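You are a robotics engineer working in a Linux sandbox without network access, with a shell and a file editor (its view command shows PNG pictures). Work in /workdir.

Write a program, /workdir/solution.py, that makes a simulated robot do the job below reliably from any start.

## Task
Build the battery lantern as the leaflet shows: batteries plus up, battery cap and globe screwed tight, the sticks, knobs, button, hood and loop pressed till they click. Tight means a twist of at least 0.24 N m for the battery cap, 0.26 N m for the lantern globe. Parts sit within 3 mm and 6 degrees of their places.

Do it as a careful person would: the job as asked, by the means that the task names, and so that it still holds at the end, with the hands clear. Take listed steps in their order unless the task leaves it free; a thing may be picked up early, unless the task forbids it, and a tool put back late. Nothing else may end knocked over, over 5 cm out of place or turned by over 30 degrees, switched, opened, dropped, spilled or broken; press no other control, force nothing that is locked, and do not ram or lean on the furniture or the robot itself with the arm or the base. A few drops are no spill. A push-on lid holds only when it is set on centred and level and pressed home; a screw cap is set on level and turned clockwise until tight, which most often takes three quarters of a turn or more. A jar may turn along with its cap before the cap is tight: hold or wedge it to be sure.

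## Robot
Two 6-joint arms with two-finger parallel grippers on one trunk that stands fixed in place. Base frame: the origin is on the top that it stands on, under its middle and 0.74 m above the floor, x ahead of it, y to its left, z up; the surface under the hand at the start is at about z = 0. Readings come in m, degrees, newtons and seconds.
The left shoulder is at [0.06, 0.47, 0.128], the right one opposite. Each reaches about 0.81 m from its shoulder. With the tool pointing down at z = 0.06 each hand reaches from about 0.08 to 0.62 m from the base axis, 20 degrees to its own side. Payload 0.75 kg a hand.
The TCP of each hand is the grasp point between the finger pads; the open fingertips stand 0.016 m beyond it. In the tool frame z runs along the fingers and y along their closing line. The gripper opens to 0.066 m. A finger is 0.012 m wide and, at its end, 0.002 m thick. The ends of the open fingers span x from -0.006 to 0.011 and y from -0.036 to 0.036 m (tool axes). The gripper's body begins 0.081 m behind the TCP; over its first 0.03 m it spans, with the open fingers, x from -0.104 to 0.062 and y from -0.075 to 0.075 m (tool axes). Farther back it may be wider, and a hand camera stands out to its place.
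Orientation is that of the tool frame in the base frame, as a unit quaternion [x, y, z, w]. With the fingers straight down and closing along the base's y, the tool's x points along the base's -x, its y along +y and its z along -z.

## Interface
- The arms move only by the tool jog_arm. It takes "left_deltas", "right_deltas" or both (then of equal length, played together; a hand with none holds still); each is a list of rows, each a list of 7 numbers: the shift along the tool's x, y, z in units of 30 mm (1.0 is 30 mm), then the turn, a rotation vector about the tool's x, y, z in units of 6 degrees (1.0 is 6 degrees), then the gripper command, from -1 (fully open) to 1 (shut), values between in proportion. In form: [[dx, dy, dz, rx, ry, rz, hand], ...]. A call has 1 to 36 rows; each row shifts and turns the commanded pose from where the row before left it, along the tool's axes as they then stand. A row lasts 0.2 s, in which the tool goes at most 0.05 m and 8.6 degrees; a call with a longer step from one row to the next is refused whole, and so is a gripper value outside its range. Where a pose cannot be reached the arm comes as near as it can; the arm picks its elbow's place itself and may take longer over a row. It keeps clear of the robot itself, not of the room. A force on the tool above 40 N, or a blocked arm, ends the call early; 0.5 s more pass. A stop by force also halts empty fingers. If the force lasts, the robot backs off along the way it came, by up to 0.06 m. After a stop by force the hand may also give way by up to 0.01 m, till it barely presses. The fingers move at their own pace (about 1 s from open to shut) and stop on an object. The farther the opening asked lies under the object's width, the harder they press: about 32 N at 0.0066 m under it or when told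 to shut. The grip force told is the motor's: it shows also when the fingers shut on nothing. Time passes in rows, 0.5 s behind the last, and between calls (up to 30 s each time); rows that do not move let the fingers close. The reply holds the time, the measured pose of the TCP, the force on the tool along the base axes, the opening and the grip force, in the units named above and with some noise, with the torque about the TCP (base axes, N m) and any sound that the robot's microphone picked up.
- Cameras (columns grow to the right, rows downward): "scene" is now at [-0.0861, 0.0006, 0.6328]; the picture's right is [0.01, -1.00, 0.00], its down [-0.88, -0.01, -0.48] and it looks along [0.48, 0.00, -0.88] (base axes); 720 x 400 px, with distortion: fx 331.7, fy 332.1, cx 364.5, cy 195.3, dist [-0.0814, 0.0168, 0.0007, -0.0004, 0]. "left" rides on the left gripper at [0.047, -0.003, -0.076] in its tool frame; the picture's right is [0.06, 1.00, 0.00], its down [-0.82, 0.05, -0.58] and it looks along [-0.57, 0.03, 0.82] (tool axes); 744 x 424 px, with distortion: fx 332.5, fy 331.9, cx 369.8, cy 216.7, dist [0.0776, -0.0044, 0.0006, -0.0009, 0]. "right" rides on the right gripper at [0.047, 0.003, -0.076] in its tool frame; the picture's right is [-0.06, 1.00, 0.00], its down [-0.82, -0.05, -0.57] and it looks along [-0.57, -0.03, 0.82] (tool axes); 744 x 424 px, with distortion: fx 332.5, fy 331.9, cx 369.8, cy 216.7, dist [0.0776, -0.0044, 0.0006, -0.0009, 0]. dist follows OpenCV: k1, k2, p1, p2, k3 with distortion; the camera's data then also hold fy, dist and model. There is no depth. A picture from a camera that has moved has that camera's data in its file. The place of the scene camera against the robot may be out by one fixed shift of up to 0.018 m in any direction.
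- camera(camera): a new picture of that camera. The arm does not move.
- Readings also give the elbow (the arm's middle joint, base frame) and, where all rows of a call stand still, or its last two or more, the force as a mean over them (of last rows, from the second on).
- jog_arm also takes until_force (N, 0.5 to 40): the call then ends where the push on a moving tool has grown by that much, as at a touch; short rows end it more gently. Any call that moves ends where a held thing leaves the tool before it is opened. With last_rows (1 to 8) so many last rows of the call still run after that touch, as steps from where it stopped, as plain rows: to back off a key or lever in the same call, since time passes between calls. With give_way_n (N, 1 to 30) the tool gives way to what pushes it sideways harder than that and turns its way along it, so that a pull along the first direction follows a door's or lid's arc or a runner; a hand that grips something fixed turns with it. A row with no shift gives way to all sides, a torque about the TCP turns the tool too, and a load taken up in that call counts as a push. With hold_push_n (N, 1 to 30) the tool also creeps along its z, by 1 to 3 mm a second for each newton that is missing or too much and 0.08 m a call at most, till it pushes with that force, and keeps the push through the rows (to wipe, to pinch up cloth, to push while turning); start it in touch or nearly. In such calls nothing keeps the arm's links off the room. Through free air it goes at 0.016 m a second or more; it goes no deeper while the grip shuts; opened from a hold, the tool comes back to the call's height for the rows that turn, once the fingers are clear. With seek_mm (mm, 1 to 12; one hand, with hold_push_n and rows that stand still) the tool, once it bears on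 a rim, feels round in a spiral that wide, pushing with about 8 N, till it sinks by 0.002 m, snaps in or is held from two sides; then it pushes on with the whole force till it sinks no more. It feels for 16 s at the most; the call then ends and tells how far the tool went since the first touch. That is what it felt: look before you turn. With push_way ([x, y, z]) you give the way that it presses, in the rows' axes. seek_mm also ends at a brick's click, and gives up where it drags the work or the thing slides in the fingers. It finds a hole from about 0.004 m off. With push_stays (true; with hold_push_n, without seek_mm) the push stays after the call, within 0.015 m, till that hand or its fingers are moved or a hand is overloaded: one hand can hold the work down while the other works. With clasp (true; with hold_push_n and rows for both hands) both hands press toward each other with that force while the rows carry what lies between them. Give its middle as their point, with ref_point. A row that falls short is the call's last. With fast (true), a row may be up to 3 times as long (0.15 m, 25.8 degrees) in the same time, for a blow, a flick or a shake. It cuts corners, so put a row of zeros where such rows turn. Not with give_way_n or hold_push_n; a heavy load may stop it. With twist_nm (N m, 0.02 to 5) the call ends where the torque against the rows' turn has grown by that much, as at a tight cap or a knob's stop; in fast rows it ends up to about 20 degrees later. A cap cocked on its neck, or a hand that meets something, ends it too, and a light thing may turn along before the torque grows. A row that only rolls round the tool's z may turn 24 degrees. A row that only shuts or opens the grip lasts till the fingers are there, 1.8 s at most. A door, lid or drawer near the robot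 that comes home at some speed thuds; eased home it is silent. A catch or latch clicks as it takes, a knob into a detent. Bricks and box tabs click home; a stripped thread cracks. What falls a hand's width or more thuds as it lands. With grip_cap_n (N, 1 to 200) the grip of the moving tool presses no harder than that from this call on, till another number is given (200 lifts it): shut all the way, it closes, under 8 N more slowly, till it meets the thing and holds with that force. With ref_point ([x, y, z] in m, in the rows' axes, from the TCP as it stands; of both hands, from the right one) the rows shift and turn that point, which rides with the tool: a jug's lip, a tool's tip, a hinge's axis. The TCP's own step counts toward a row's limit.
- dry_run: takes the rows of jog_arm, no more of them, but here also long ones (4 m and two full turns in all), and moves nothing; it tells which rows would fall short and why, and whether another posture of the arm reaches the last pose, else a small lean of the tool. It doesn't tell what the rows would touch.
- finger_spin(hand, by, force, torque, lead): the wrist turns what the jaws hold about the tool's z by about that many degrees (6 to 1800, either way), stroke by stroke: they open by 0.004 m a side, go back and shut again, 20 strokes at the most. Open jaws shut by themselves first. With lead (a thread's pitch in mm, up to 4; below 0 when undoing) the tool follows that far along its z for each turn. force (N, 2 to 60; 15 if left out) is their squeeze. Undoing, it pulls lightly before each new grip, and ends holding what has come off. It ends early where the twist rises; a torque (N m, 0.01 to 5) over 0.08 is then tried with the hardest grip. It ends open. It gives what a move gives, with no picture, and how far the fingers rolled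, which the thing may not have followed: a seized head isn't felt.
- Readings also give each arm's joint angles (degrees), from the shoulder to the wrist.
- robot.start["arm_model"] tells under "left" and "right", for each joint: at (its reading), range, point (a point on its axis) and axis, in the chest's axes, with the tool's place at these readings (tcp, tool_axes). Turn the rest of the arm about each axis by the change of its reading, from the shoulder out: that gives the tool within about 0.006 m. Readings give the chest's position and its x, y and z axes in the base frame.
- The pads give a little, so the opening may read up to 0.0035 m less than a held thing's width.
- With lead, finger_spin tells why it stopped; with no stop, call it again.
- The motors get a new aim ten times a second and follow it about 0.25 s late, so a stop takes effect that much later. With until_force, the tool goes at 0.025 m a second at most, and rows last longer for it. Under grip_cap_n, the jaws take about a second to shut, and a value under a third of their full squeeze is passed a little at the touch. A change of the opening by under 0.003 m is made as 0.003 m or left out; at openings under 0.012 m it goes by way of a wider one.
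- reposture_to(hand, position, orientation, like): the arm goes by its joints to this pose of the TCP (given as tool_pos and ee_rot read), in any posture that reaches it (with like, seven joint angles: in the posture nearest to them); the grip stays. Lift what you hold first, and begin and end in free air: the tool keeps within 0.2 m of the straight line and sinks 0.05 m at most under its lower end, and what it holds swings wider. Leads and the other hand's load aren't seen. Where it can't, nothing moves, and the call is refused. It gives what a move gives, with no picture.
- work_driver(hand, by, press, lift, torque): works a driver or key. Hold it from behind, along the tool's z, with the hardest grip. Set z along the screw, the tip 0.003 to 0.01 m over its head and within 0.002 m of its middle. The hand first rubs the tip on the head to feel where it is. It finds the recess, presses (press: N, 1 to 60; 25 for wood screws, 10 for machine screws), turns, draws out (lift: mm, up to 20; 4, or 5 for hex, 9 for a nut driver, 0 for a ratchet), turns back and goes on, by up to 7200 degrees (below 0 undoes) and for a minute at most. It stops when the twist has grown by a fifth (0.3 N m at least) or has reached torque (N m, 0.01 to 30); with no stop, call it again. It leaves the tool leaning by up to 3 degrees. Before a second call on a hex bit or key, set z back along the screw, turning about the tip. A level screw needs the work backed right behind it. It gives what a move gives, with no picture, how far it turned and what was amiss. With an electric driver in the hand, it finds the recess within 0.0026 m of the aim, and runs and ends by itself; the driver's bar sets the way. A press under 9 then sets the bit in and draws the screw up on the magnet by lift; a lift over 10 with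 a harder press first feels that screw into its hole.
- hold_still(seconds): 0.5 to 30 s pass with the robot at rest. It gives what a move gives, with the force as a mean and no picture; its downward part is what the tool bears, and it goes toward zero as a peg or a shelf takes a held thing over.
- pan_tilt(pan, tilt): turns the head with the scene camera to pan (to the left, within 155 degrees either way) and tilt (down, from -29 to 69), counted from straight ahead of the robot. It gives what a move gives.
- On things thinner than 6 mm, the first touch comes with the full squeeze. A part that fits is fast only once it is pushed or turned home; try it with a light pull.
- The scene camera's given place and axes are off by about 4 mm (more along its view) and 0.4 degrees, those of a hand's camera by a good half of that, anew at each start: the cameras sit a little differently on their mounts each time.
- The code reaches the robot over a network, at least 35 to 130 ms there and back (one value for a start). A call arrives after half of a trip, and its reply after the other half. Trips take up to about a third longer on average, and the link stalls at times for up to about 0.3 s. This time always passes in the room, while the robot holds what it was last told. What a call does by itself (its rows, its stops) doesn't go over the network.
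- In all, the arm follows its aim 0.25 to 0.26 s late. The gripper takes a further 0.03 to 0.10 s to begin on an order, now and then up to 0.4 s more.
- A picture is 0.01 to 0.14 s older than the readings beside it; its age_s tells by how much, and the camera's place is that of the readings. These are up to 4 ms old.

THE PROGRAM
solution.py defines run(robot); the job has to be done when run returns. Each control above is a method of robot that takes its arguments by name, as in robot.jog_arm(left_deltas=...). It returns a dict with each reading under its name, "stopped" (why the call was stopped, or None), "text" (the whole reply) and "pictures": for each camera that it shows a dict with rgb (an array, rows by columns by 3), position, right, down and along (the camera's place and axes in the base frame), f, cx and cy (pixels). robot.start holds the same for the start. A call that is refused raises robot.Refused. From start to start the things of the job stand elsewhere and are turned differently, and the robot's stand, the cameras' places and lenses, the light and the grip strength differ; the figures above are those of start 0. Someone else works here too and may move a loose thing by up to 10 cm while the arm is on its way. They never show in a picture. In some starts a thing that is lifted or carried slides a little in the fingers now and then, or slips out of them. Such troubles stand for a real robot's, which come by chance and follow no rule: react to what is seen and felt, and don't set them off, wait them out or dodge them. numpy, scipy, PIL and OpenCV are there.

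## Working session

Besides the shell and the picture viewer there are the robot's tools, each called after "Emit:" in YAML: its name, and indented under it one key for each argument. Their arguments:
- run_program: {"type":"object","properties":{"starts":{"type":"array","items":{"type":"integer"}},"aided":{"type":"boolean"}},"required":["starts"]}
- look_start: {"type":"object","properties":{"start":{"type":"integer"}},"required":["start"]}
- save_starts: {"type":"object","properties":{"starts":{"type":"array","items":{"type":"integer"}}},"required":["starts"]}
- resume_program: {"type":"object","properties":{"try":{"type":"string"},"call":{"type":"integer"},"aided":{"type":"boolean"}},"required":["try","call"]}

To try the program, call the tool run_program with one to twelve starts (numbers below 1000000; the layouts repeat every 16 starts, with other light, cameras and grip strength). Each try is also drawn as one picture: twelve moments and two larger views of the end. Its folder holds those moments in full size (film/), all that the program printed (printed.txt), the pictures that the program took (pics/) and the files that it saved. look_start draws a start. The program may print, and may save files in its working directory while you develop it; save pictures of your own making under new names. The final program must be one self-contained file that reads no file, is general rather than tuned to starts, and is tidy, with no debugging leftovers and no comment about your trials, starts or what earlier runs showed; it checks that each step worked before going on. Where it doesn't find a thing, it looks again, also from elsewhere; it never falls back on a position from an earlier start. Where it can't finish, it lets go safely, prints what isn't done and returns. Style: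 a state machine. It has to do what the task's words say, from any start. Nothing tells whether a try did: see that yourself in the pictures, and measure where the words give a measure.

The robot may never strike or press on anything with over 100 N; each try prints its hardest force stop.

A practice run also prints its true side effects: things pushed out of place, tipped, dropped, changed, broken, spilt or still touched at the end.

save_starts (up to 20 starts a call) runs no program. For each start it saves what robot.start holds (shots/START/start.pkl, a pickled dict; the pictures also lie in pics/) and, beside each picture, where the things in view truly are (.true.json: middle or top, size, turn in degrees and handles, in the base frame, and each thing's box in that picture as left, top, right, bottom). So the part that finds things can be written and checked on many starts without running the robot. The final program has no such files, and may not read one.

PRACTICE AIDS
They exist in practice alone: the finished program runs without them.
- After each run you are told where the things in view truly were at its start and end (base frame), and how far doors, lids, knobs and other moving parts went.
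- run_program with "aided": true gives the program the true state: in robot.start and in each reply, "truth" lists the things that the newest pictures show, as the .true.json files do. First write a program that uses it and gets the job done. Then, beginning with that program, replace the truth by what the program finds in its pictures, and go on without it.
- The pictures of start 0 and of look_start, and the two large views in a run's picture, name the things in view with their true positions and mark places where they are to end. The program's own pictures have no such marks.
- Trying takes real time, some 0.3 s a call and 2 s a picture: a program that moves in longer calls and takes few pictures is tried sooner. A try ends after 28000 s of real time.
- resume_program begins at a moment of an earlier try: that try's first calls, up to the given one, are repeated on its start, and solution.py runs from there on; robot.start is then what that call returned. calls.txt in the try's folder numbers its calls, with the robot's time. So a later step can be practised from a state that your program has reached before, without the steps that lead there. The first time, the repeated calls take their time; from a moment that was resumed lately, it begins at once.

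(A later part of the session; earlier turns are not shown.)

```bash
cd /workdir && wc -l src/*.py exp/*.py && cat src/a_geo.py src/b_models.py
```

```text
  342 src/a_geo.py
  151 src/b_models.py
   63 src/c_arm.py
  146 src/d_motion.py
  113 src/e_space.py
   70 src/f_calibrate.py
  105 exp/base.py
   22 exp/e1.py
   17 exp/e2.py
   16 exp/e3.py
 1045 total
"""Builds the battery lantern with two arms, as a state machine.

Each arm first calibrates itself on its own fingers and on the lantern's foot. The head camera finds the parts, the hand
cameras fit edge models to them, and every part is then taken, aligned, pushed or screwed home, and checked.
Shapes are written in millimetres; everything else is in metres and radians unless a name says otherwise.
"""
import itertools

import cv2
import numpy as np
from scipy.ndimage import gaussian_filter1d
from scipy.optimize import least_squares
from scipy.spatial import ConvexHull
from scipy.spatial.transform import Rotation

MM = 0.001
DEG = np.pi / 180
UP = np.array([0.0, 0.0, 1.0])


# ---------------------------------------------------------------- poses

def turn(vector):
    return cv2.Rodrigues(np.array(vector, float))[0]


def turn_of(matrix):
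    return Rotation.from_matrix(matrix).as_rotvec()


def pose(rotation=None, position=(0, 0, 0)):
    result = np.eye(4)
    if rotation is not None:
        result[:3, :3] = rotation
    result[:3, 3] = position
    return result


def inverse(frame):
    return pose(frame[:3, :3].T, -frame[:3, :3].T @ frame[:3, 3])


def apply(frame, points):
    return np.asarray(points) @ frame[:3, :3].T + frame[:3, 3]


def shifted(frame, shift):
    return pose(frame[:3, :3], frame[:3, 3] + shift)


def nudged(frame, change):
    """The frame shifted by change[:3] and turned about its own origin by change[3:], in the parent's axes."""
    return pose(turn(change[3:6]) @ frame[:3, :3], frame[:3, 3] + change[:3])


def change_between(frame, origin):
    return np.r_[frame[:3, 3] - origin[:3, 3], turn_of(frame[:3, :3] @ origin[:3, :3].T)]


def unit(vectors):
    return vectors / np.maximum(np.linalg.norm(vectors, axis=-1, keepdims=True), 1e-12)


def swing(source, target):
    """The shortest rotation that takes one direction to another."""
    axis = np.cross(source, target)
    return turn(unit(axis) * np.arctan2(np.linalg.norm(axis), np.dot(source, target)))


def angle_between(first, second):
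    return np.arctan2(np.linalg.norm(np.cross(first, second)), np.dot(first, second))


def wrapped(angle, period=2 * np.pi):
    return (angle + period / 2) % period - period / 2


def heading(vector):
    return np.arctan2(vector[1], vector[0])


def spread(shift_mm, turn_deg):
    """The covariance of a pose from its standard deviations."""
    return np.diag(np.r_[np.ones(3) * shift_mm * MM, np.ones(3) * turn_deg * DEG] ** 2)


# ---------------------------------------------------------------- pictures and edge models

class View:
    """A picture with its camera; screens are solids that may hide things in it."""

    def __init__(self, picture):
        left, _, right = np.linalg.svd(np.array([picture["right"], picture["down"], picture["along"]]).T)
        self.frame = pose(left @ right, picture["position"])
        self.focal = np.array([picture["f"], picture.get("fy", picture["f"])])
        self.centre = np.array([picture["cx"], picture["cy"]])
        self.distortion = np.array(picture.get("dist", np.zeros(5)), float)
        self.image = np.asarray(picture["rgb"], np.float32)
        self.height, self.width = self.image.shape[:2]
        self.screens = []

    @property
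    def eye(self):
        return self.frame[:3, 3]

    def project(self, points):
        local = (points - self.eye) @ self.frame[:3, :3]
        depth = np.maximum(local[..., 2], 1e-3)
        x, y = np.clip(local[..., 0] / depth, -2, 2), np.clip(local[..., 1] / depth, -2, 2)
        k1, k2, p1, p2, k3 = self.distortion
        square = x * x + y * y
        gain = 1 + square * (k1 + square * (k2 + square * k3))
        return np.stack([x * gain + 2 * p1 * x * y + p2 * (square + 2 * x * x),
                         y * gain + p1 * (square + 2 * y * y) + 2 * p2 * x * y], -1) * self.focal + self.centre

    def rays(self, pixels):
        matrix = np.array([[self.focal[0], 0, self.centre[0]], [0, self.focal[1], self.centre[1]], [0, 0, 1]])
        flat = cv2.undistortPointsIter(np.array(pixels, float).reshape(-1, 1, 2), matrix, self.distortion,
                                       None, None, (3, 30, 1e-9)).reshape(-1, 2)
        return unit(np.c_[flat, np.ones(len(flat))] @ self.frame[:3, :3].T)

    def on_level(self, pixels, height):
        rays = self.rays(pixels)
        return self.eye + rays * ((height - self.eye[2]) / np.minimum(rays[:, 2], -1e-3))[:, None]

    def inside(self, pixels, margin=3):
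        return ((pixels > margin) & (pixels < np.array([self.width, self.height]) - 1 - margin)).all(-1)

    def colours(self, pixels, blend=cv2.INTER_LINEAR):
        grid = np.atleast_3d(pixels).reshape(len(pixels), -1, 2).astype(np.float32)
        found = cv2.remap(self.image, grid[..., 0], grid[..., 1], blend, borderMode=cv2.BORDER_REPLICATE)
        return found.reshape(pixels.shape[:-1] + (3,))


# The colour step expected across an edge, from outside to inside; ANY takes a step of any colour.
ANY = (0, 0, 0)
GREEN = (-0.7, 1.4, -0.7)
DARK = (-0.6, -0.6, -0.6)
LIGHT = (0.6, 0.6, 0.6)
PALE = (-0.2, 0, 1.2)
RED = (0.5, -1.2, 0)
YELLOW = (0.5, 0.6, -1.0)
BLUE = (-0.9, -0.3, 0.6)
ORANGE = (0.8, -0.4, -0.9)
STEEL = (1.2, -0.6, 0.6)


class Shape:
    """Edges to look for and solids that hide them.

    An edge is a row of circles swept along a curve: its silhouette counts while the surface normal lies within
    `half` degrees of the middle normal, and otherwise it may show as a crease. Inside is to the left of the curve.
    """

    def __init__(self, tint=ANY):
        self.rows = np.zeros((0, 18))
        self.solids = []
        self.tint = tint

    def paint(self, tint):
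        self.tint = tint
        return self

    def sweep(self, centres, tangents, normals, radius, half, crease, step=None):
        count = len(centres)
        fixed = [radius * MM, np.cos(half * DEG), crease, *self.tint, *(self.tint if step is None else step)]
        rows = np.c_[centres * MM, np.broadcast_to(tangents, (count, 3)), np.broadcast_to(normals, (count, 3)),
                     np.tile(fixed, (count, 1))]
        self.rows = np.vstack([self.rows, rows])
        return self

    def rim(self, radius, height, count, at=(0, 0), fillet=0, facing=45, half=45, crease=1, arc=(0, 360), step=None):
        angles = (arc[0] + (np.arange(count) + 0.5) * (arc[1] - arc[0]) / count) * DEG
        outward = np.c_[np.cos(angles), np.sin(angles), 0 * angles]
        normals = outward * np.cos(facing * DEG) + UP * np.sin(facing * DEG)
        inset = fillet / np.cos(half * DEG) if half < 90 else 0
        return self.sweep(outward * radius + [*at, height] - inset * normals, np.cross(UP, outward), normals,
                          fillet, half, crease, step)

    def edge(self, start, end, count, normal=(0, 0, 1), fillet=0, half=45, crease=1, step=None):
        start, end, normal = np.array(start, float), np.array(end, float), unit(np.array(normal, float))
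        centres = start + ((np.arange(count) + 0.5) / count)[:, None] * (end - start)
        return self.sweep(centres - fillet / np.cos(half * DEG) * normal, unit(end - start), normal,
                          fillet, half, crease, step)

    def wall(self, radius, low, high, count, at=(0, 0), normal=(1, 0, 0), half=180):
        centres = np.c_[np.tile(at, (count, 1)), low + (np.arange(count) + 0.5) / count * (high - low)]
        return self.sweep(centres, UP, unit(np.array(normal, float)), radius, half, 0)

    def tube(self, inner, outer, low, high, at=(0, 0), skin=0.4):
        sizes = [inner + skin if inner else 0, outer - skin, low + skin, high - skin, *at]
        self.solids.append((np.eye(4), "tube", np.array(sizes) * MM))
        return self

    def hull(self, corners, skin=0.4):
        planes = np.unique(ConvexHull(np.array(corners, float) * MM).equations.round(6), axis=0)
        planes[:, 3] += skin * MM
        self.solids.append((np.eye(4), "hull", planes))
        return self

    def join(self, other, frame=np.eye(4), edges=True):
        if edges:
            rows, back = other.rows, frame[:3, :3].T
            moved = np.c_[apply(frame, rows[:, :3]), rows[:, 3:6] @ back, rows[:, 6:9] @ back, rows[:, 9:]]
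            self.rows = np.vstack([self.rows, moved])
        self.solids += other.placed(frame)
        return self

    def placed(self, frame):
        return [(frame @ local, kind, sizes) for local, kind, sizes in self.solids]

    def outline(self, eye):
        """Points, directions, weights and colour steps of all edges as they show from a place."""
        rows = self.rows
        centres, tangents, normals, radii = rows[:, :3], rows[:, 3:6], rows[:, 6:9], rows[:, 9:10]
        sight = eye - centres
        sight = sight - tangents * (sight * tangents).sum(1, keepdims=True)
        sine = np.clip(radii / np.linalg.norm(sight, axis=1, keepdims=True), 0, 1)
        sight = unit(sight)
        aside = np.cross(tangents, sight) * np.sqrt(1 - sine ** 2)
        sides = [sine * sight + aside, sine * sight - aside]
        shows = [((side * normals).sum(1) >= rows[:, 10]) & (sine[:, 0] < 1) for side in sides]
        crease = rows[:, 11] * (~shows[0] & ~shows[1] & ((sight * normals).sum(1) > 0))
        return (np.vstack([centres + radii * way for way in (*sides, normals)]),
                np.vstack([tangents, -tangents, tangents]), np.r_[shows[0], shows[1], crease],
                np.vstack([rows[:, 12:15], rows[:, 12:15], rows[:, 15:18]]))


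def hidden(points, eye, solids):
    """Which points lie in or behind one of the solids, seen from the eye."""
    result = np.zeros(len(points), bool)
    for frame, kind, sizes in solids:
        back = inverse(frame)
        start = apply(back, points)
        way = apply(back, eye) - start
        way[abs(way) < 1e-9] = 1e-9
        if kind == "hull":
            rate = way @ sizes[:, :3].T
            rate[abs(rate) < 1e-12] = 1e-12
            reach = -(start @ sizes[:, :3].T + sizes[:, 3]) / rate
            result |= np.where(rate < 0, reach, 0).max(1, initial=0) < np.where(rate > 0, reach, 1).min(1, initial=1)
        else:
            ends = (sizes[2:4, None] - start[:, 2]) / way[:, 2]
            first, last = np.maximum(ends.min(0), 0), np.minimum(ends.max(0), 1)
            flat, flat_way = start[:, :2] - sizes[4:], way[:, :2]
            nearest = np.clip(-(flat * flat_way).sum(1) / (flat_way ** 2).sum(1), first, last)
            radii = [np.linalg.norm(flat + along[:, None] * flat_way, axis=1) for along in (nearest, first, last)]
            result |= (first < last) & (radii[0] < sizes[1]) & (np.maximum(radii[1], radii[2]) > sizes[0])
    return result


class Outline:
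    """The visible edge points of a shape in a view, with the inward normals in the picture."""

    def __init__(self, shape, view, frame):
        eye = apply(inverse(frame), view.eye)
        points, ways, weights, steps = shape.outline(eye)
        index = np.flatnonzero(weights > 0)
        world = apply(frame, points[index])
        pixels = view.project(world)
        along = view.project(world + 1e-4 * ways[index] @ frame[:3, :3].T) - pixels
        keep = (np.linalg.norm(along, axis=1) > 1e-3) & view.inside(pixels)
        keep &= ~hidden(points[index], eye, shape.solids) & ~hidden(world, view.eye, view.screens)
        self.view, self.index = view, index[keep]
        self.points, self.weights, self.steps = points[self.index], weights[self.index], steps[self.index]
        self.pixels, self.along = pixels[keep], unit(along[keep])
        self.normals = np.c_[self.along[:, 1], -self.along[:, 0]]

    def match(self, scale):
        """For each point the offset in pixels to the likeliest edge along its normal, and that edge's strength."""
        reach = int(2 * scale + 3)
        offsets = np.arange(-reach, reach + 0.01, 0.5)
        line = self.pixels[:, None] + self.normals[:, None] * offsets[None, :, None]
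        profile = sum(self.view.colours(line + side * self.along[:, None], cv2.INTER_CUBIC) for side in (-1, 0, 1)) / 3
        slope = 2 * gaussian_filter1d(profile, 1.2, axis=1, order=1)[:, 4:-4]
        response = np.where(self.steps.any(1)[:, None], np.maximum((slope * self.steps[:, None]).sum(-1), 0),
                            np.linalg.norm(slope, axis=-1))
        before, middle, after = response[:, :-2], response[:, 1:-1], response[:, 2:]
        peak = (middle >= before) & (middle > after)
        place = offsets[5:-5] + peak * 0.25 * (before - after) / np.minimum(before - 2 * middle + after, -1e-6)
        score = peak * np.sqrt(np.maximum(middle - 2, 0)) * np.exp(-0.5 * (place / scale) ** 2)
        best = np.arange(len(score)), score.argmax(1)
        return place[best], (score[best] > 0) * np.clip((middle[best] - 2) / 5, 0, 1)

    def best_shift(self, reach):
        """The shift in pixels at which the outline as a whole meets the most edges."""
        smooth = cv2.GaussianBlur(self.view.image, (0, 0), 1.2)
        slopes = np.dstack([cv2.Sobel(smooth, cv2.CV_32F, 1, 0), cv2.Sobel(smooth, cv2.CV_32F, 0, 1)]) / 8
        slopes = np.pad(slopes, ((reach, reach), (reach, reach), (0, 0)))
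        size = 2 * reach + 1
        votes = np.zeros((size, size))
        for (u, v), (a, b), step in zip(self.pixels.round().astype(int), self.normals, self.steps):
            patch = slopes[v:v + size, u:u + size]
            across, along = a * patch[..., :3] + b * patch[..., 3:], b * patch[..., :3] - a * patch[..., 3:]
            if step.any():
                votes += np.clip(across @ step - 0.7 * abs(along @ step), 0, 6)
            else:
                votes += np.clip(np.linalg.norm(across, axis=-1) - 0.7 * np.linalg.norm(along, axis=-1), 0, 6)
        row, column = np.unravel_index(votes.argmax(), votes.shape)
        return np.array([column - reach, row - reach], float)

    def slopes(self, frame):
        """How far each point moves along its normal for a small change of the frame."""
        here = self.view.project(apply(frame, self.points))
        moved = [self.view.project(apply(nudged(frame, change * 1e-5), self.points)) for change in np.eye(6)]
        return ((np.array(moved) - here) * self.normals).sum(-1).T / 1e-5


class Fit:
    """The pose of a shape in one or more views, near a guess of the given covariance."""

    def __init__(self, shape, views, guess, covariance, search=0, start=None, scales=(4, 3, 2, 1.5, 1, 1)):
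        views = views if isinstance(views, list) else [views]
        self.frame = (guess if start is None else start).copy()
        self.quality, self.count, self.information = 0.0, 0, np.zeros((6, 6))
        prior = np.linalg.inv(covariance)
        if search:
            self.search(Outline(shape, views[-1], self.frame), search, covariance)
        for scale in scales:
            outlines = [outline for outline in (Outline(shape, view, self.frame) for view in views) if len(outline.index)]
            if not outlines:
                break
            offsets, strengths = (np.concatenate(values) for values in zip(*(line.match(scale) for line in outlines)))
            slopes = np.vstack([line.slopes(self.frame) for line in outlines])
            weights = np.concatenate([line.weights for line in outlines])
            known, change = change_between(self.frame, guess), np.zeros(6)
            for _ in range(3):
                misses = offsets - slopes @ change
                trust = weights * strengths / (1 + (2 * misses / scale) ** 2) / scale ** 2
                self.information = slopes.T @ (slopes * trust[:, None])
                change = np.linalg.solve(self.information + prior, slopes.T @ (trust * offsets) - prior @ known)
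            self.frame = nudged(self.frame, change)
            self.quality = float((weights * strengths * (abs(misses) < 1)).sum() / weights.sum())
            self.count = len(weights)
        self.covariance = np.linalg.inv(self.information + prior)

    def search(self, outline, reach, covariance):
        if len(outline.index):
            shift, slopes = outline.best_shift(reach), outline.slopes(self.frame)
            normal = slopes.T @ slopes + np.linalg.inv(covariance)
            self.frame = nudged(self.frame, np.linalg.solve(normal, slopes.T @ (outline.normals @ shift)))


# ---------------------------------------------------------------- the hand and the parts

NECK = np.array([16.1, 0])
PINS = {"black knob": (-40.1, 28.2), "red button": (-40.1, 0), "white knob": (-40.1, -28.2)}
THIRDS = np.array([[np.cos(angle), np.sin(angle)] for angle in np.array([0, 120, 240]) * DEG])
TUBES = NECK + 15 * THIRDS
SOCKETS = 12.5 * THIRDS
PAD = np.array([2.7, 0, 12]) * MM
DOWN = np.diag([-1.0, 1, -1])

# Sections of one finger in the tool's frame: z, least and greatest x, inner and outer y from the fingertip's face.
FINGER = np.array([[16, -2, 7.8, 0, 2.1], [6, -5.6, 11.4, 1, 7], [-8, -10.7, 16.4, 2.4, 13],
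                   [-30, -18.7, 24.3, 4.6, 22], [-48, -29, 31, 4.6, 28], [-68, -26, 26, 4.6, 28]])
PALM = np.array([(x, y, z) for x in (-28, 0, 24) for y in range(-76, 77, 19) for z in (-68, -100)]
                + [(x, y, z) for x, z in ((36, -76), (48, -69), (60, -82)) for y in (-8, 8)]
                + [(x, y, z) for x, z in ((-45, -108), (-68, -92), (-90, -82), (-111, -122), (-83, -140)) for y in (-22, 0, 22)]
                + [(x, y, z) for x in (-35, 35) for y in (-40, 40) for z in (-140, -190, -235)])


def finger_corners(width, sections=FINGER):
    return [[(x, side * (width / 2 + y), z) for z, *sizes in sections for x in sizes[:2] for y in sizes[2:]]
            for side in (-1, 1)]


def hand_points(width):
    """Points on the hand's skin for an opening, in metres."""
    sections = np.vstack([FINGER, (FINGER[1:] + FINGER[:-1]) / 2])
    return np.vstack([*finger_corners(width / MM, sections), PALM]) * MM


def finger_shape(width):
    shape = Shape(DARK)
    for side in (-1, 1):
        for *ends, count in (((14.27, 15.8, -16), (7.82, 2.08, 15.91), 40), ((6, -0.04, 15.91), (-2, -0.06, 15.91), 14),
                             ((-2, -0.06, 15.91), (-18.68, 4.6, -30), 40)):
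            start, end = [(x, side * (width / 2 + y), z) for x, y, z in ends][::side]
            shape.edge(start, end, count, (1, 0, -1), half=0)
    return shape


def finger_screens(width, tool):
    shape = Shape()
    for corners in finger_corners(width / MM, FINGER[[0, 2, 3]]) + finger_corners(width / MM, FINGER[3:]):
        shape.hull(corners, -0.7)
    return shape.placed(tool)


def foot_shape(bare=True):
    """The foot on its board; bare while the battery tubes still show."""
    shape, long, wide, corner, top = Shape(GREEN), 56, 44, 11.7, 19.3
    for side in (-1, 1):
        shape.edge([side * long, -side * (wide - corner), top], [side * long, side * (wide - corner), top], 24, (side, 0, 1), 1, crease=0)
        shape.edge([side * (long - corner), side * wide, top], [-side * (long - corner), side * wide, top], 30, (0, side, 1), 1, crease=0)
    for quarter, (a, b) in enumerate([(1, 1), (-1, 1), (-1, -1), (1, -1)]):
        at, arc = (a * (long - corner), b * (wide - corner)), (90 * quarter, 90 * quarter + 90)
        shape.paint(GREEN).rim(corner, top, 6, at, 1, crease=0, arc=arc).wall(corner, 7, top - 1, 3, at, (a, b, 0), 45)
        shape.rim(corner, 6, 6, at, facing=-45, arc=arc).paint(PALE).rim(3.24, 6.37, 20, (a * 69.1, b * 59.1))
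    shape.hull([(a * (long - u), b * (wide - v), z) for a in (-1, 1) for b in (-1, 1) for z in (6, top - 0.5) for u, v in ((0.5, 7), (7, 0.5))])
    shape.paint(GREEN).wall(29.1, top, 36, 8, NECK).tube(23, 29.1, 0, 36, NECK).tube(23, 25, 0, 54, NECK)
    for at in PINS.values():
        shape.paint(STEEL).rim(2.67, 28.5, 12, at, 0.4).tube(0, 2.67, 0, 28.5, at)
    if bare:
        shape.paint(GREEN).rim(23, 54, 60, NECK, facing=135, step=DARK)
        for at in TUBES:
            shape.paint(LIGHT).rim(9.75, 53.4, 20, at).rim(8.55, 53.4, 20, at, facing=135, step=DARK).tube(8.55, 9.75, 0, 53.4, at)
    return shape


def knob_shape(tint, radius):
    return (Shape(tint).rim(radius, 14.8, 40, fillet=1.2, crease=0.3, step=LIGHT).rim(radius, 0, 40, facing=-45, fillet=0.3)
            .wall(radius, 1, 13, 8).tube(0, radius, 0, 14.4))


def battery_shape():
    return (Shape(BLUE).rim(6.9, 0, 24, facing=-45, fillet=0.5).wall(6.9, 1, 35, 20).rim(6.9, 36, 24, facing=0, half=0, step=YELLOW)
            .paint(ANY).wall(6.9, 37, 48, 5).paint((-0.5, -0.4, 1.2)).rim(6.9, 49, 24, fillet=0.6, crease=0.5).tube(0, 6.9, 0, 49))


def stick_shape():
    return (Shape(YELLOW).rim(5.87, 66, 24, fillet=1.5, crease=0).wall(5.87, 18, 64, 24).rim(5.87, 16.9, 20, facing=0, half=0)
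            .tube(0, 5.87, 16.9, 65.4).paint(PALE).wall(6.8, 8.7, 16.9, 4).rim(6.8, 8.7, 24, facing=-45).tube(0, 6.8, 8.7, 16.9))


def ring_shape():
    return (Shape(ORANGE).rim(29, 8, 60, fillet=0.5, crease=0.3, step=LIGHT).rim(29, 0, 60, facing=-45, fillet=0.5).wall(29, 1, 7, 3)
            .rim(25, 8, 60, facing=135, fillet=0.5, crease=0.3, step=DARK).rim(25, 0, 60, facing=-135, fillet=0.5).tube(25, 29, 0, 8))


def reflector_shape():
    return (Shape((-0.5, -0.2, 1.2)).rim(22, 9.5, 60, facing=35, half=35).paint(ANY).rim(6.05, 20, 20, fillet=0.6)
            .wall(6.05, 14, 19, 3).rim(22, 0, 40, facing=-45).tube(0, 22, 0, 9.5).tube(0, 6.05, 0, 19.7))


def cap_shape():
    shape = (Shape(DARK).rim(29, 0, 60, facing=-45, fillet=0.5).wall(29, 1, 27.5, 10).rim(29, 28.5, 60, fillet=0.5, crease=0.3, step=LIGHT)
             .rim(24, 44.5, 60, fillet=0.5, crease=0.3, step=LIGHT).rim(22, 44.5, 60, facing=135, crease=0.5, step=DARK)
             .tube(0, 29, 0, 28.5).tube(22, 24, 0, 44.5).tube(0, 24, 0, 35.5))
    for at in SOCKETS:
        shape.paint(LIGHT).rim(6.64, 44.6, 24, at).rim(4, 44.6, 16, at, facing=135, step=DARK).tube(0, 6.64, 0, 44.6, at)
    return shape


def hood_shape():
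    return (Shape(GREEN).rim(35.6, 9.9, 80, facing=35, half=35, crease=0.2, step=LIGHT).rim(35.6, 7, 80, facing=-45)
            .rim(14.8, 29, 40, fillet=0.6, step=LIGHT).rim(14.8, 18, 40, facing=35, half=0, step=DARK)
            .paint(DARK).wall(14.8, 18, 28, 4).wall(3.85, 29, 36, 3).rim(3.85, 29, 14, half=0)
            .paint(ANY).rim(3.85, 37, 16, fillet=0.6, step=LIGHT).tube(0, 35.6, 7, 9.9).tube(0, 14.8, 0, 29).tube(0, 3.85, 0, 37))


def globe_shape():
    return (Shape(GREEN).rim(28, 0, 60, facing=-45, crease=0).wall(28, 1, 10, 5).rim(28, 11, 60, crease=0).rim(25.5, 0, 60, facing=-135, crease=0)
            .rim(26.5, 11, 60, half=0, step=(0.7, -1.4, 0.7)).tube(25.5, 28, 0, 11).paint(PALE).wall(26.5, 13, 87, 24).rim(26.5, 88, 60))


def loop_shape():
    bow = Shape(DARK).rim(13.1, 0, 48, fillet=2.1, half=180, crease=0).tube(11, 15.2, -1.3, 1.3)
    return (Shape(DARK).rim(8.8, 0, 30, facing=-45, fillet=0.4, crease=0).wall(8.8, 1, 11.7, 8).rim(8.8, 12.7, 30, fillet=0.6, crease=0)
            .tube(0, 8.8, 0, 12.7).join(bow, pose(turn([np.pi / 2, 0, 0]), [0, 0, 25.2 * MM])))


class Kind:
    """A kind of part, upright with its origin at the bottom. Its profile lists radius, bottom and top of its sections;
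    the fingers take it where it is `width` wide, with their pads `level` over its bottom."""

    def __init__(self, name, shape, profile, width, level):
        self.name, self.shape, self.profile = name, shape, np.array(profile) * MM
        self.width, self.level = width * MM, level * MM
        self.radius, self.height = self.profile[:, 0].max(), self.profile[:, 2].max()
        angles = np.arange(12) * 30 * DEG
        self.points = np.array([(radius * np.cos(angle), radius * np.sin(angle), z)
                                for radius, *ends in self.profile for z in ends for angle in angles])

    def grasp(self, pitch, level=None):
        """The tool's frame in the part's frame, closing along y and pitched away from the part's top."""
        rotation = turn([0, pitch, 0]) @ DOWN
        return pose(rotation, UP * (self.level if level is None else level) - rotation @ PAD)


KINDS = {kind.name: kind for kind in (
    Kind("black knob", knob_shape(DARK, 9.55), [(9.55, 0, 15)], 19, 9),
    Kind("red button", knob_shape(RED, 7.35), [(7.35, 0, 15)], 14.7, 9),
    Kind("white knob", knob_shape(PALE, 9.55), [(9.55, 0, 15)], 19, 9),
    Kind("battery", battery_shape(), [(7, 0, 50)], 14, 46),
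    Kind("battery cap", cap_shape(), [(29, 0, 28.5), (24, 28.5, 44.6)], 58, 18),
    Kind("seal ring", ring_shape(), [(29, 0, 8)], 58, 6.5),
    Kind("led stick", stick_shape(), [(4, 0, 8.7), (6.8, 8.7, 17), (5.9, 17, 66)], 11.8, 50),
    Kind("reflector cap", reflector_shape(), [(22, 0, 9.5), (6, 9.5, 20)], 44, 6.5),
    Kind("globe", globe_shape(), [(28, 0, 11), (26.5, 11, 88)], 53, 64),
    Kind("hood", hood_shape(), [(26, 0, 7), (35.6, 7, 10), (25, 10, 14), (14.8, 14, 29), (3.9, 29, 37)], 29.6, 24.5),
    Kind("carry loop", loop_shape(), [(8.8, 0, 12.7), (15.2, 20, 30), (8, 30, 40.5)], 17.6, 7))}
```

```bash
cd /workdir && cat src/c_arm.py src/d_motion.py src/e_space.py
```

```text
# ---------------------------------------------------------------- the arms

def about(axis, angles):
    """Rotations about the y (1) or z (2) axis by an array of angles."""
    first, second = (2, 0) if axis == 1 else (0, 1)
    result = np.zeros(np.shape(angles) + (3, 3))
    result[..., axis, axis] = 1
    result[..., first, first] = result[..., second, second] = np.cos(angles)
    result[..., second, first], result[..., first, second] = np.sin(angles), -np.sin(angles)
    return result


class Chain:
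    """The kinematics of one arm. Joints: waist, shoulder, elbow, forearm roll, wrist pitch, wrist roll."""

    def __init__(self, start, side):
        model = start["arm_model"][side]
        points = np.array(model["point"]) + start["chest position"]
        self.shoulder, elbow, wrist = points[1], points[3], points[5]
        tool = np.array(model["tcp"]) + start["chest position"]
        self.upper, self.fore, self.hand = (np.linalg.norm(b - a) for a, b in
                                            ((self.shoulder, elbow), (elbow, wrist), (wrist, tool)))
        outward = np.cross(model["axis"][1], UP)
        self.crook = np.arctan2((elbow - self.shoulder) @ outward, elbow[2] - self.shoulder[2]) - model["at"][1] * DEG
        self.limits = np.array(model["range"])[[0, 1, 3, 4, 5, 6]] * DEG

    def links(self, joints):
        """Elbow, wrist and the tool's frame for an array of joint angles."""
        q = np.moveaxis(np.asarray(joints), -1, 0)
        waist = about(2, q[0])
        elbow = self.shoulder + self.upper * (waist @ about(1, q[1] + self.crook))[..., 2]
        forearm = waist @ about(1, q[1] + q[2])
        wrist = elbow + self.fore * forearm[..., 2]
        tool = np.zeros(q.shape[1:] + (4, 4))
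        tool[..., :3, :3] = forearm @ about(2, q[3]) @ about(1, q[4]) @ about(2, q[5])
        tool[..., :3, 3], tool[..., 3, 3] = wrist + self.hand * tool[..., :3, 2], 1
        return elbow, wrist, tool

    def forward(self, joints):
        return self.links(joints)[2]

    def backward(self, tools):
        """Joint angles for an array of tool frames; nan where the arm is too short."""
        reach = tools[..., :3, 3] - self.hand * tools[..., :3, 2] - self.shoulder
        distance = np.linalg.norm(reach, axis=-1)
        with np.errstate(invalid="ignore"):
            bend = np.arccos((distance ** 2 - self.upper ** 2 - self.fore ** 2) / (2 * self.upper * self.fore))
        waist = np.arctan2(reach[..., 1], reach[..., 0])
        lean = np.arccos(reach[..., 2] / distance) - np.arctan2(self.fore * np.sin(bend), self.upper + self.fore * np.cos(bend))
        rest = np.swapaxes(about(2, waist) @ about(1, lean + bend), -1, -2) @ tools[..., :3, :3]
        return np.stack([waist, lean - self.crook, bend + self.crook, np.arctan2(rest[..., 1, 2], rest[..., 0, 2]),
                         np.arccos(np.clip(rest[..., 2, 2], -1, 1)), np.arctan2(rest[..., 2, 1], -rest[..., 2, 0])], -1)

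    def jacobian(self, joints):
        here = self.forward(joints)
        return np.array([change_between(self.forward(joints + step * 1e-6), here) for step in np.eye(6)]).T / 1e-6

    def weight(self, joints):
        """The lever of the arm's own weight about each joint, in metres."""
        elbow, wrist, tool = self.links(np.asarray(joints)[..., None, :] + np.eye(7, 6, -1) * 1e-6)
        heights = (elbow[..., 2] + wrist[..., 2] + tool[..., 2, 3]) / 2
        return (heights[..., :1] - heights[..., 1:]) / 1e-6

class Link:
    """The robot's controls, with the newest readings and the number of clicks heard."""

    def __init__(self, robot):
        self.robot, self.state, self.clicks = robot, robot.start, 0

    def call(self, control, **arguments):
        self.state = getattr(self.robot, control)(**arguments)
        return self.state

    def view(self, camera):
        return View(self.robot.camera(camera=camera)["pictures"][camera])


class Arm:
    """One arm with soft joints. Joint angles are as read; tool frames are the true ones, as far as the flaws are known.

    The flaws are an offset for each joint and the sag of shoulder, elbow and wrist under the arm's weight.
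    """

    PLAY = np.array([0.22, 0.65, 0.45, 0.15, 0.15, 0.3]) * DEG
    DROOP = np.array([0, 0.4, -0.2, 0, 0.1, 0]) * DEG
    FINE = np.array([0.05, 0.12, 0.12, 0.1, 0.1, 0.3]) * DEG
    STIFFNESS = np.array([92, 330, 260, 49, 86, 30])

    def __init__(self, link, side):
        self.link, self.side = link, side
        self.chain = Chain(link.state, side)
        self.flaws = np.zeros(9)
        self.mount = self.told_mount = inverse(self.read_tool) @ View(link.state["pictures"][side]).frame
        self.pictures = 1
        self.grip = 1 - self.width / 0.033
        self.forget()

    def read(self, name):
        return np.array(self.link.state[f"{self.side}_{name}"], float)

    @property
    def width(self):
        return min(float(self.read("width")), 0.066)

    @property
    def read_tool(self):
        return pose(Rotation.from_quat(self.read("ee_rot")).as_matrix(), self.read("tool_pos"))

    @property
    def joints(self):
        return self.chain.backward(self.read_tool)

    @property
    def tool(self):
        return self.tool_at(self.joints)

    def bend(self, joints, flaws):
        return flaws[:6] + self.chain.weight(joints) * np.r_[0, flaws[6:9], flaws[8], 0]

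    def tool_at(self, joints, flaws=None):
        return self.chain.forward(joints + self.bend(joints, self.flaws if flaws is None else flaws))

    def joints_for(self, tools):
        joints = self.chain.backward(tools)
        return joints - self.bend(joints - self.flaws[:6], self.flaws)

    def look(self):
        """A picture of the hand's camera, placed by the calibrated arm and screened by its fingers."""
        view = self.link.view(self.side)
        self.pictures += 1
        self.told_mount = nudged(self.told_mount, change_between(inverse(self.read_tool) @ view.frame, self.told_mount) / self.pictures)
        view.joints = self.chain.backward(view.frame @ inverse(self.told_mount))
        view.tool = self.tool_at(view.joints)
        view.frame, view.screens = view.tool @ self.mount, finger_screens(self.width, view.tool)
        return view

    def forget(self):
        """Takes the command to be where the arm is."""
        self.aim, self.droop = self.joints, self.DROOP.copy()

    def jog(self, rows, **options):
        reply = self.link.call("jog_arm", **{f"{self.side}_deltas": rows}, **options)
        return reply["stopped"] or ("out of reach" if "out of reach" in reply["text"] else None)

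    def rows(self, aims, pace):
        """The rows that lead the command through the given joint angles."""
        passed = [self.aim]
        for aim in aims:
            frames = self.chain.forward(np.linspace(passed[-1], aim, 9))
            steps = np.array([change_between(after, before) for before, after in zip(frames, frames[1:])])
            count = 8 * (np.linalg.norm(steps.reshape(8, 2, 3), axis=2) / [0.047, 8.2 * DEG]).max() / pace
            passed += list(np.linspace(passed[-1], aim, max(1, int(np.ceil(count))) + 1)[1:])
        frames = self.chain.forward(np.array(passed))
        steps = [inverse(before) @ after for before, after in zip(frames, frames[1:])]
        return [[*(step[:3, 3] / 0.03).tolist(), *(turn_of(step[:3, :3]) / (6 * DEG)).tolist(), self.grip] for step in steps]

    def send(self, aims, pace=1.0, **options):
        """Leads the command through joint angles; returns why the robot stopped, if it did."""
        rows = self.rows(aims, pace)
        for first in range(0, len(rows), 36):
            stopped = self.jog(rows[first:first + 36], **options)
            if stopped:
                self.forget()
                return stopped
        self.aim = aims[-1]
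        return None

    def follow(self, path, pace=1.0, learn=0.7):
        """Goes through joint angles in free air, leading each joint by its play, and rests in the middle of the play."""
        goal, aims, ways = self.joints, [], np.zeros(6)
        for joints in path:
            moving = abs(joints - goal) > self.FINE
            ways, goal = np.where(moving, np.sign(joints - goal), ways), np.where(moving, joints, goal)
            aims.append(goal + ways * self.PLAY - self.droop)
        stopped = self.send(aims + [aims[-1], goal - self.droop], pace)
        if not stopped:
            self.droop += learn * (self.joints - goal)
        return stopped

    def line(self, goal, step=0.015):
        """Joint angles along the straight way to a tool frame."""
        here = self.tool
        change = change_between(goal, here)
        count = int(np.linalg.norm(change[:3]) / step + np.linalg.norm(change[3:]) / 0.15) + 1
        return self.joints_for(np.array([nudged(here, change * (index + 1) / count) for index in range(count)]))

    def slide(self, goal, pace=0.5):
        return self.follow(self.line(goal), pace)

    def settle(self, goal, across=0.8 * MM, along=1.5 * MM, point=(0, 0, 0.012), tries=6):
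        """Corrects the tool's place until a point of the tool is near enough to where it should be."""
        for _ in range(tries):
            miss = apply(self.tool, point) - apply(goal, point)
            if np.linalg.norm(miss[:2]) < across and abs(miss[2]) < along:
                return True
            self.follow([self.joints_for(goal)])
        return False

    def open_to(self, width):
        self.grip = float(np.clip(1 - width / 0.033, -1, 1))
        self.jog([[0] * 6 + [self.grip]])

    def press(self, goal, force, point=(0, 0, 0.012), rest=2):
        """Aims so far beyond a tool frame that the joints' springs give a force at a point of the tool."""
        joints = self.joints_for(goal)
        torques = self.chain.jacobian(joints).T @ np.r_[force, np.cross(goal[:3, :3] @ point, force)]
        wind = torques / self.STIFFNESS
        return self.send([joints + wind + np.clip(2 * wind, -self.PLAY, self.PLAY) - self.droop] * rest, 0.15)

# ---------------------------------------------------------------- free space

class Block:
    """An obstacle: a box with rounded upright edges, or a cylinder."""

    def __init__(self, frame, radius, low, high, half=(0, 0)):
        self.back, self.radius, self.low, self.high, self.half = inverse(frame), radius, low, high, np.array(half)
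        self.middle = apply(frame, [0, 0, (low + high) / 2])
        self.extent = np.hypot(np.hypot(*half) + radius, (high - low) / 2)

    def distance(self, points):
        local = apply(self.back, points)
        flat = np.linalg.norm(np.maximum(abs(local[..., :2]) - self.half, 0), axis=-1) - self.radius
        tall = np.maximum(self.low - local[..., 2], local[..., 2] - self.high)
        return np.where((flat > 0) & (tall > 0), np.hypot(flat, tall), np.maximum(flat, tall))


def blocks_of(kind, frame):
    return [Block(frame, *section) for section in kind.profile]


def carried(tools, points):
    """Points of the tool's frame for an array of tool frames."""
    return np.einsum("...ij,kj->...ki", tools[..., :3, :3], points) + tools[..., None, :3, 3]


def clearance(points, blocks, far=0.04):
    """The distance from each point to the nearest block, up to `far`."""
    flat = points.reshape(-1, 3)
    least = np.full(len(flat), far)
    for block in blocks:
        near = np.flatnonzero(((flat - block.middle) ** 2).sum(1) < (block.extent + far) ** 2)
        least[near] = np.minimum(least[near], block.distance(flat[near]))
    return least.reshape(points.shape[:-1])


def comfortable(arm, joints):
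    """Which postures are well within the joints' ranges and away from the stretched elbow and the straight wrist."""
    low, high = arm.chain.limits.T + np.array([[8], [-8]]) * DEG
    low[[2, 3, 4]], high[3] = (arm.chain.crook + 22 * DEG, -130 * DEG, 14 * DEG), 130 * DEG
    return ((joints > low) & (joints < high)).all(-1)


def gaps(arm, joints, points, blocks):
    """The clearance of each of the hand's points, and of the forearm, from blocks and table, for an array of postures."""
    elbow, wrist, tools = arm.chain.links(joints + arm.flaws[:6])
    forearm = wrist[:, None] + np.linspace(0, 0.6, 4)[:, None] * (elbow - wrist)[:, None]
    skin = carried(tools, points)
    return np.c_[np.minimum(clearance(skin, blocks), skin[..., 2]), clearance(forearm, blocks, 0.08) - 0.04]


def room(arm, joints, points, blocks):
    return gaps(arm, joints, points, blocks).min(1)


def strain(arm, joints, points, blocks):
    """How awkward each posture is, by its reach, its twist and its nearness to obstacles; infinite where it is impossible."""
    costs = np.full(len(joints), np.inf)
    able = np.flatnonzero(comfortable(arm, joints))
    if len(able):
        joints = joints[able]
        wanted = np.r_[np.interp(-points[:, 2], [-0.01, 0.07], [0.008, 0.025]), [0.03] * 4]
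        share = gaps(arm, joints, points, blocks) / wanted
        costs[able] = (4 * np.sort(np.maximum(1 - share, 0) ** 2)[:, -12:].mean(1) + 4 * np.maximum(1 - share.min(1), 0) ** 2
                       + 0.1 * joints[:, 5] ** 2 + (np.maximum(60 * DEG - joints[:, 2], 0) / (25 * DEG)) ** 2)
        costs[able[share.min(1) < 0.12]] = np.inf
    return costs


def raised(arm, joints, height):
    """The posture with the tool at least at a height, and drawn in as far as that takes."""
    tool = arm.chain.forward(joints)
    tool[2, 3] = max(tool[2, 3], height)
    wrist = tool[:3, 3] - arm.chain.hand * tool[:3, 2] - arm.chain.shoulder
    radius = np.linalg.norm(wrist[:2])
    tool[:2, 3] += wrist[:2] / radius * (np.clip(radius, 0.22, np.sqrt(max(0.575 ** 2 - wrist[2] ** 2, 0.05))) - radius)
    return arm.chain.backward(tool)


def route(arm, goal, points, blocks, margin=0.025):
    """Joint angles that lead to the goal with room all the way, or else the roomiest way found; and its shortfall."""
    start = arm.joints
    ways = [[]] + [[raised(arm, start, height), raised(arm, goal, height)] for height in (0.1, 0.14, 0.18, 0.23, 0.29)]
    chance = np.random.default_rng(0)
    for _ in range(60):
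        first, last = (raised(arm, joints, chance.uniform(0.1, 0.3)) for joints in (start, goal))
        ways.append([first, (first + last) / 2 + chance.normal(0, [0.3, 0.3, 0.3, 0.1, 0.3, 0.3]), last])
    ends = room(arm, np.array([start, goal]), points, blocks) - 1.5 * MM
    best = None, np.inf
    for vias in ways:
        if not vias or comfortable(arm, np.array(vias)).all():
            corners = [start, *vias, goal]
            dense = np.vstack([np.linspace(a, b, int(abs(b - a) @ [30, 30, 20, 12, 12, 6]) + 2) for a, b in zip(corners, corners[1:])])
            places = arm.chain.forward(dense)[:, :3, 3]
            wanted = (ends + 0.25 * np.linalg.norm(places[:, None] - places[[0, -1]], axis=2)).min(1).clip(None, margin)
            shortfall = (wanted - room(arm, dense, points, blocks)).max()
            if shortfall < best[1]:
                best = corners[1:], shortfall
            if shortfall <= 0:
                break
    return best


def stance(arm, tools, opening, blocks, lift):
    """The least awkward of some tool frames that can also be left straight upward, and its cost."""
    above = tools.copy()
    above[:, 2, 3] += lift
    tilts = np.arccos(np.clip(-tools[:, 2, 2], -1, 1))
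    joints = arm.joints_for(tools)
    joints[~comfortable(arm, arm.joints_for(above)) | (tilts > 62 * DEG)] = np.nan
    costs = strain(arm, joints, hand_points(opening), blocks) + (tilts / (22 * DEG)) ** 2
    return tools[costs.argmin()], costs.min()
```

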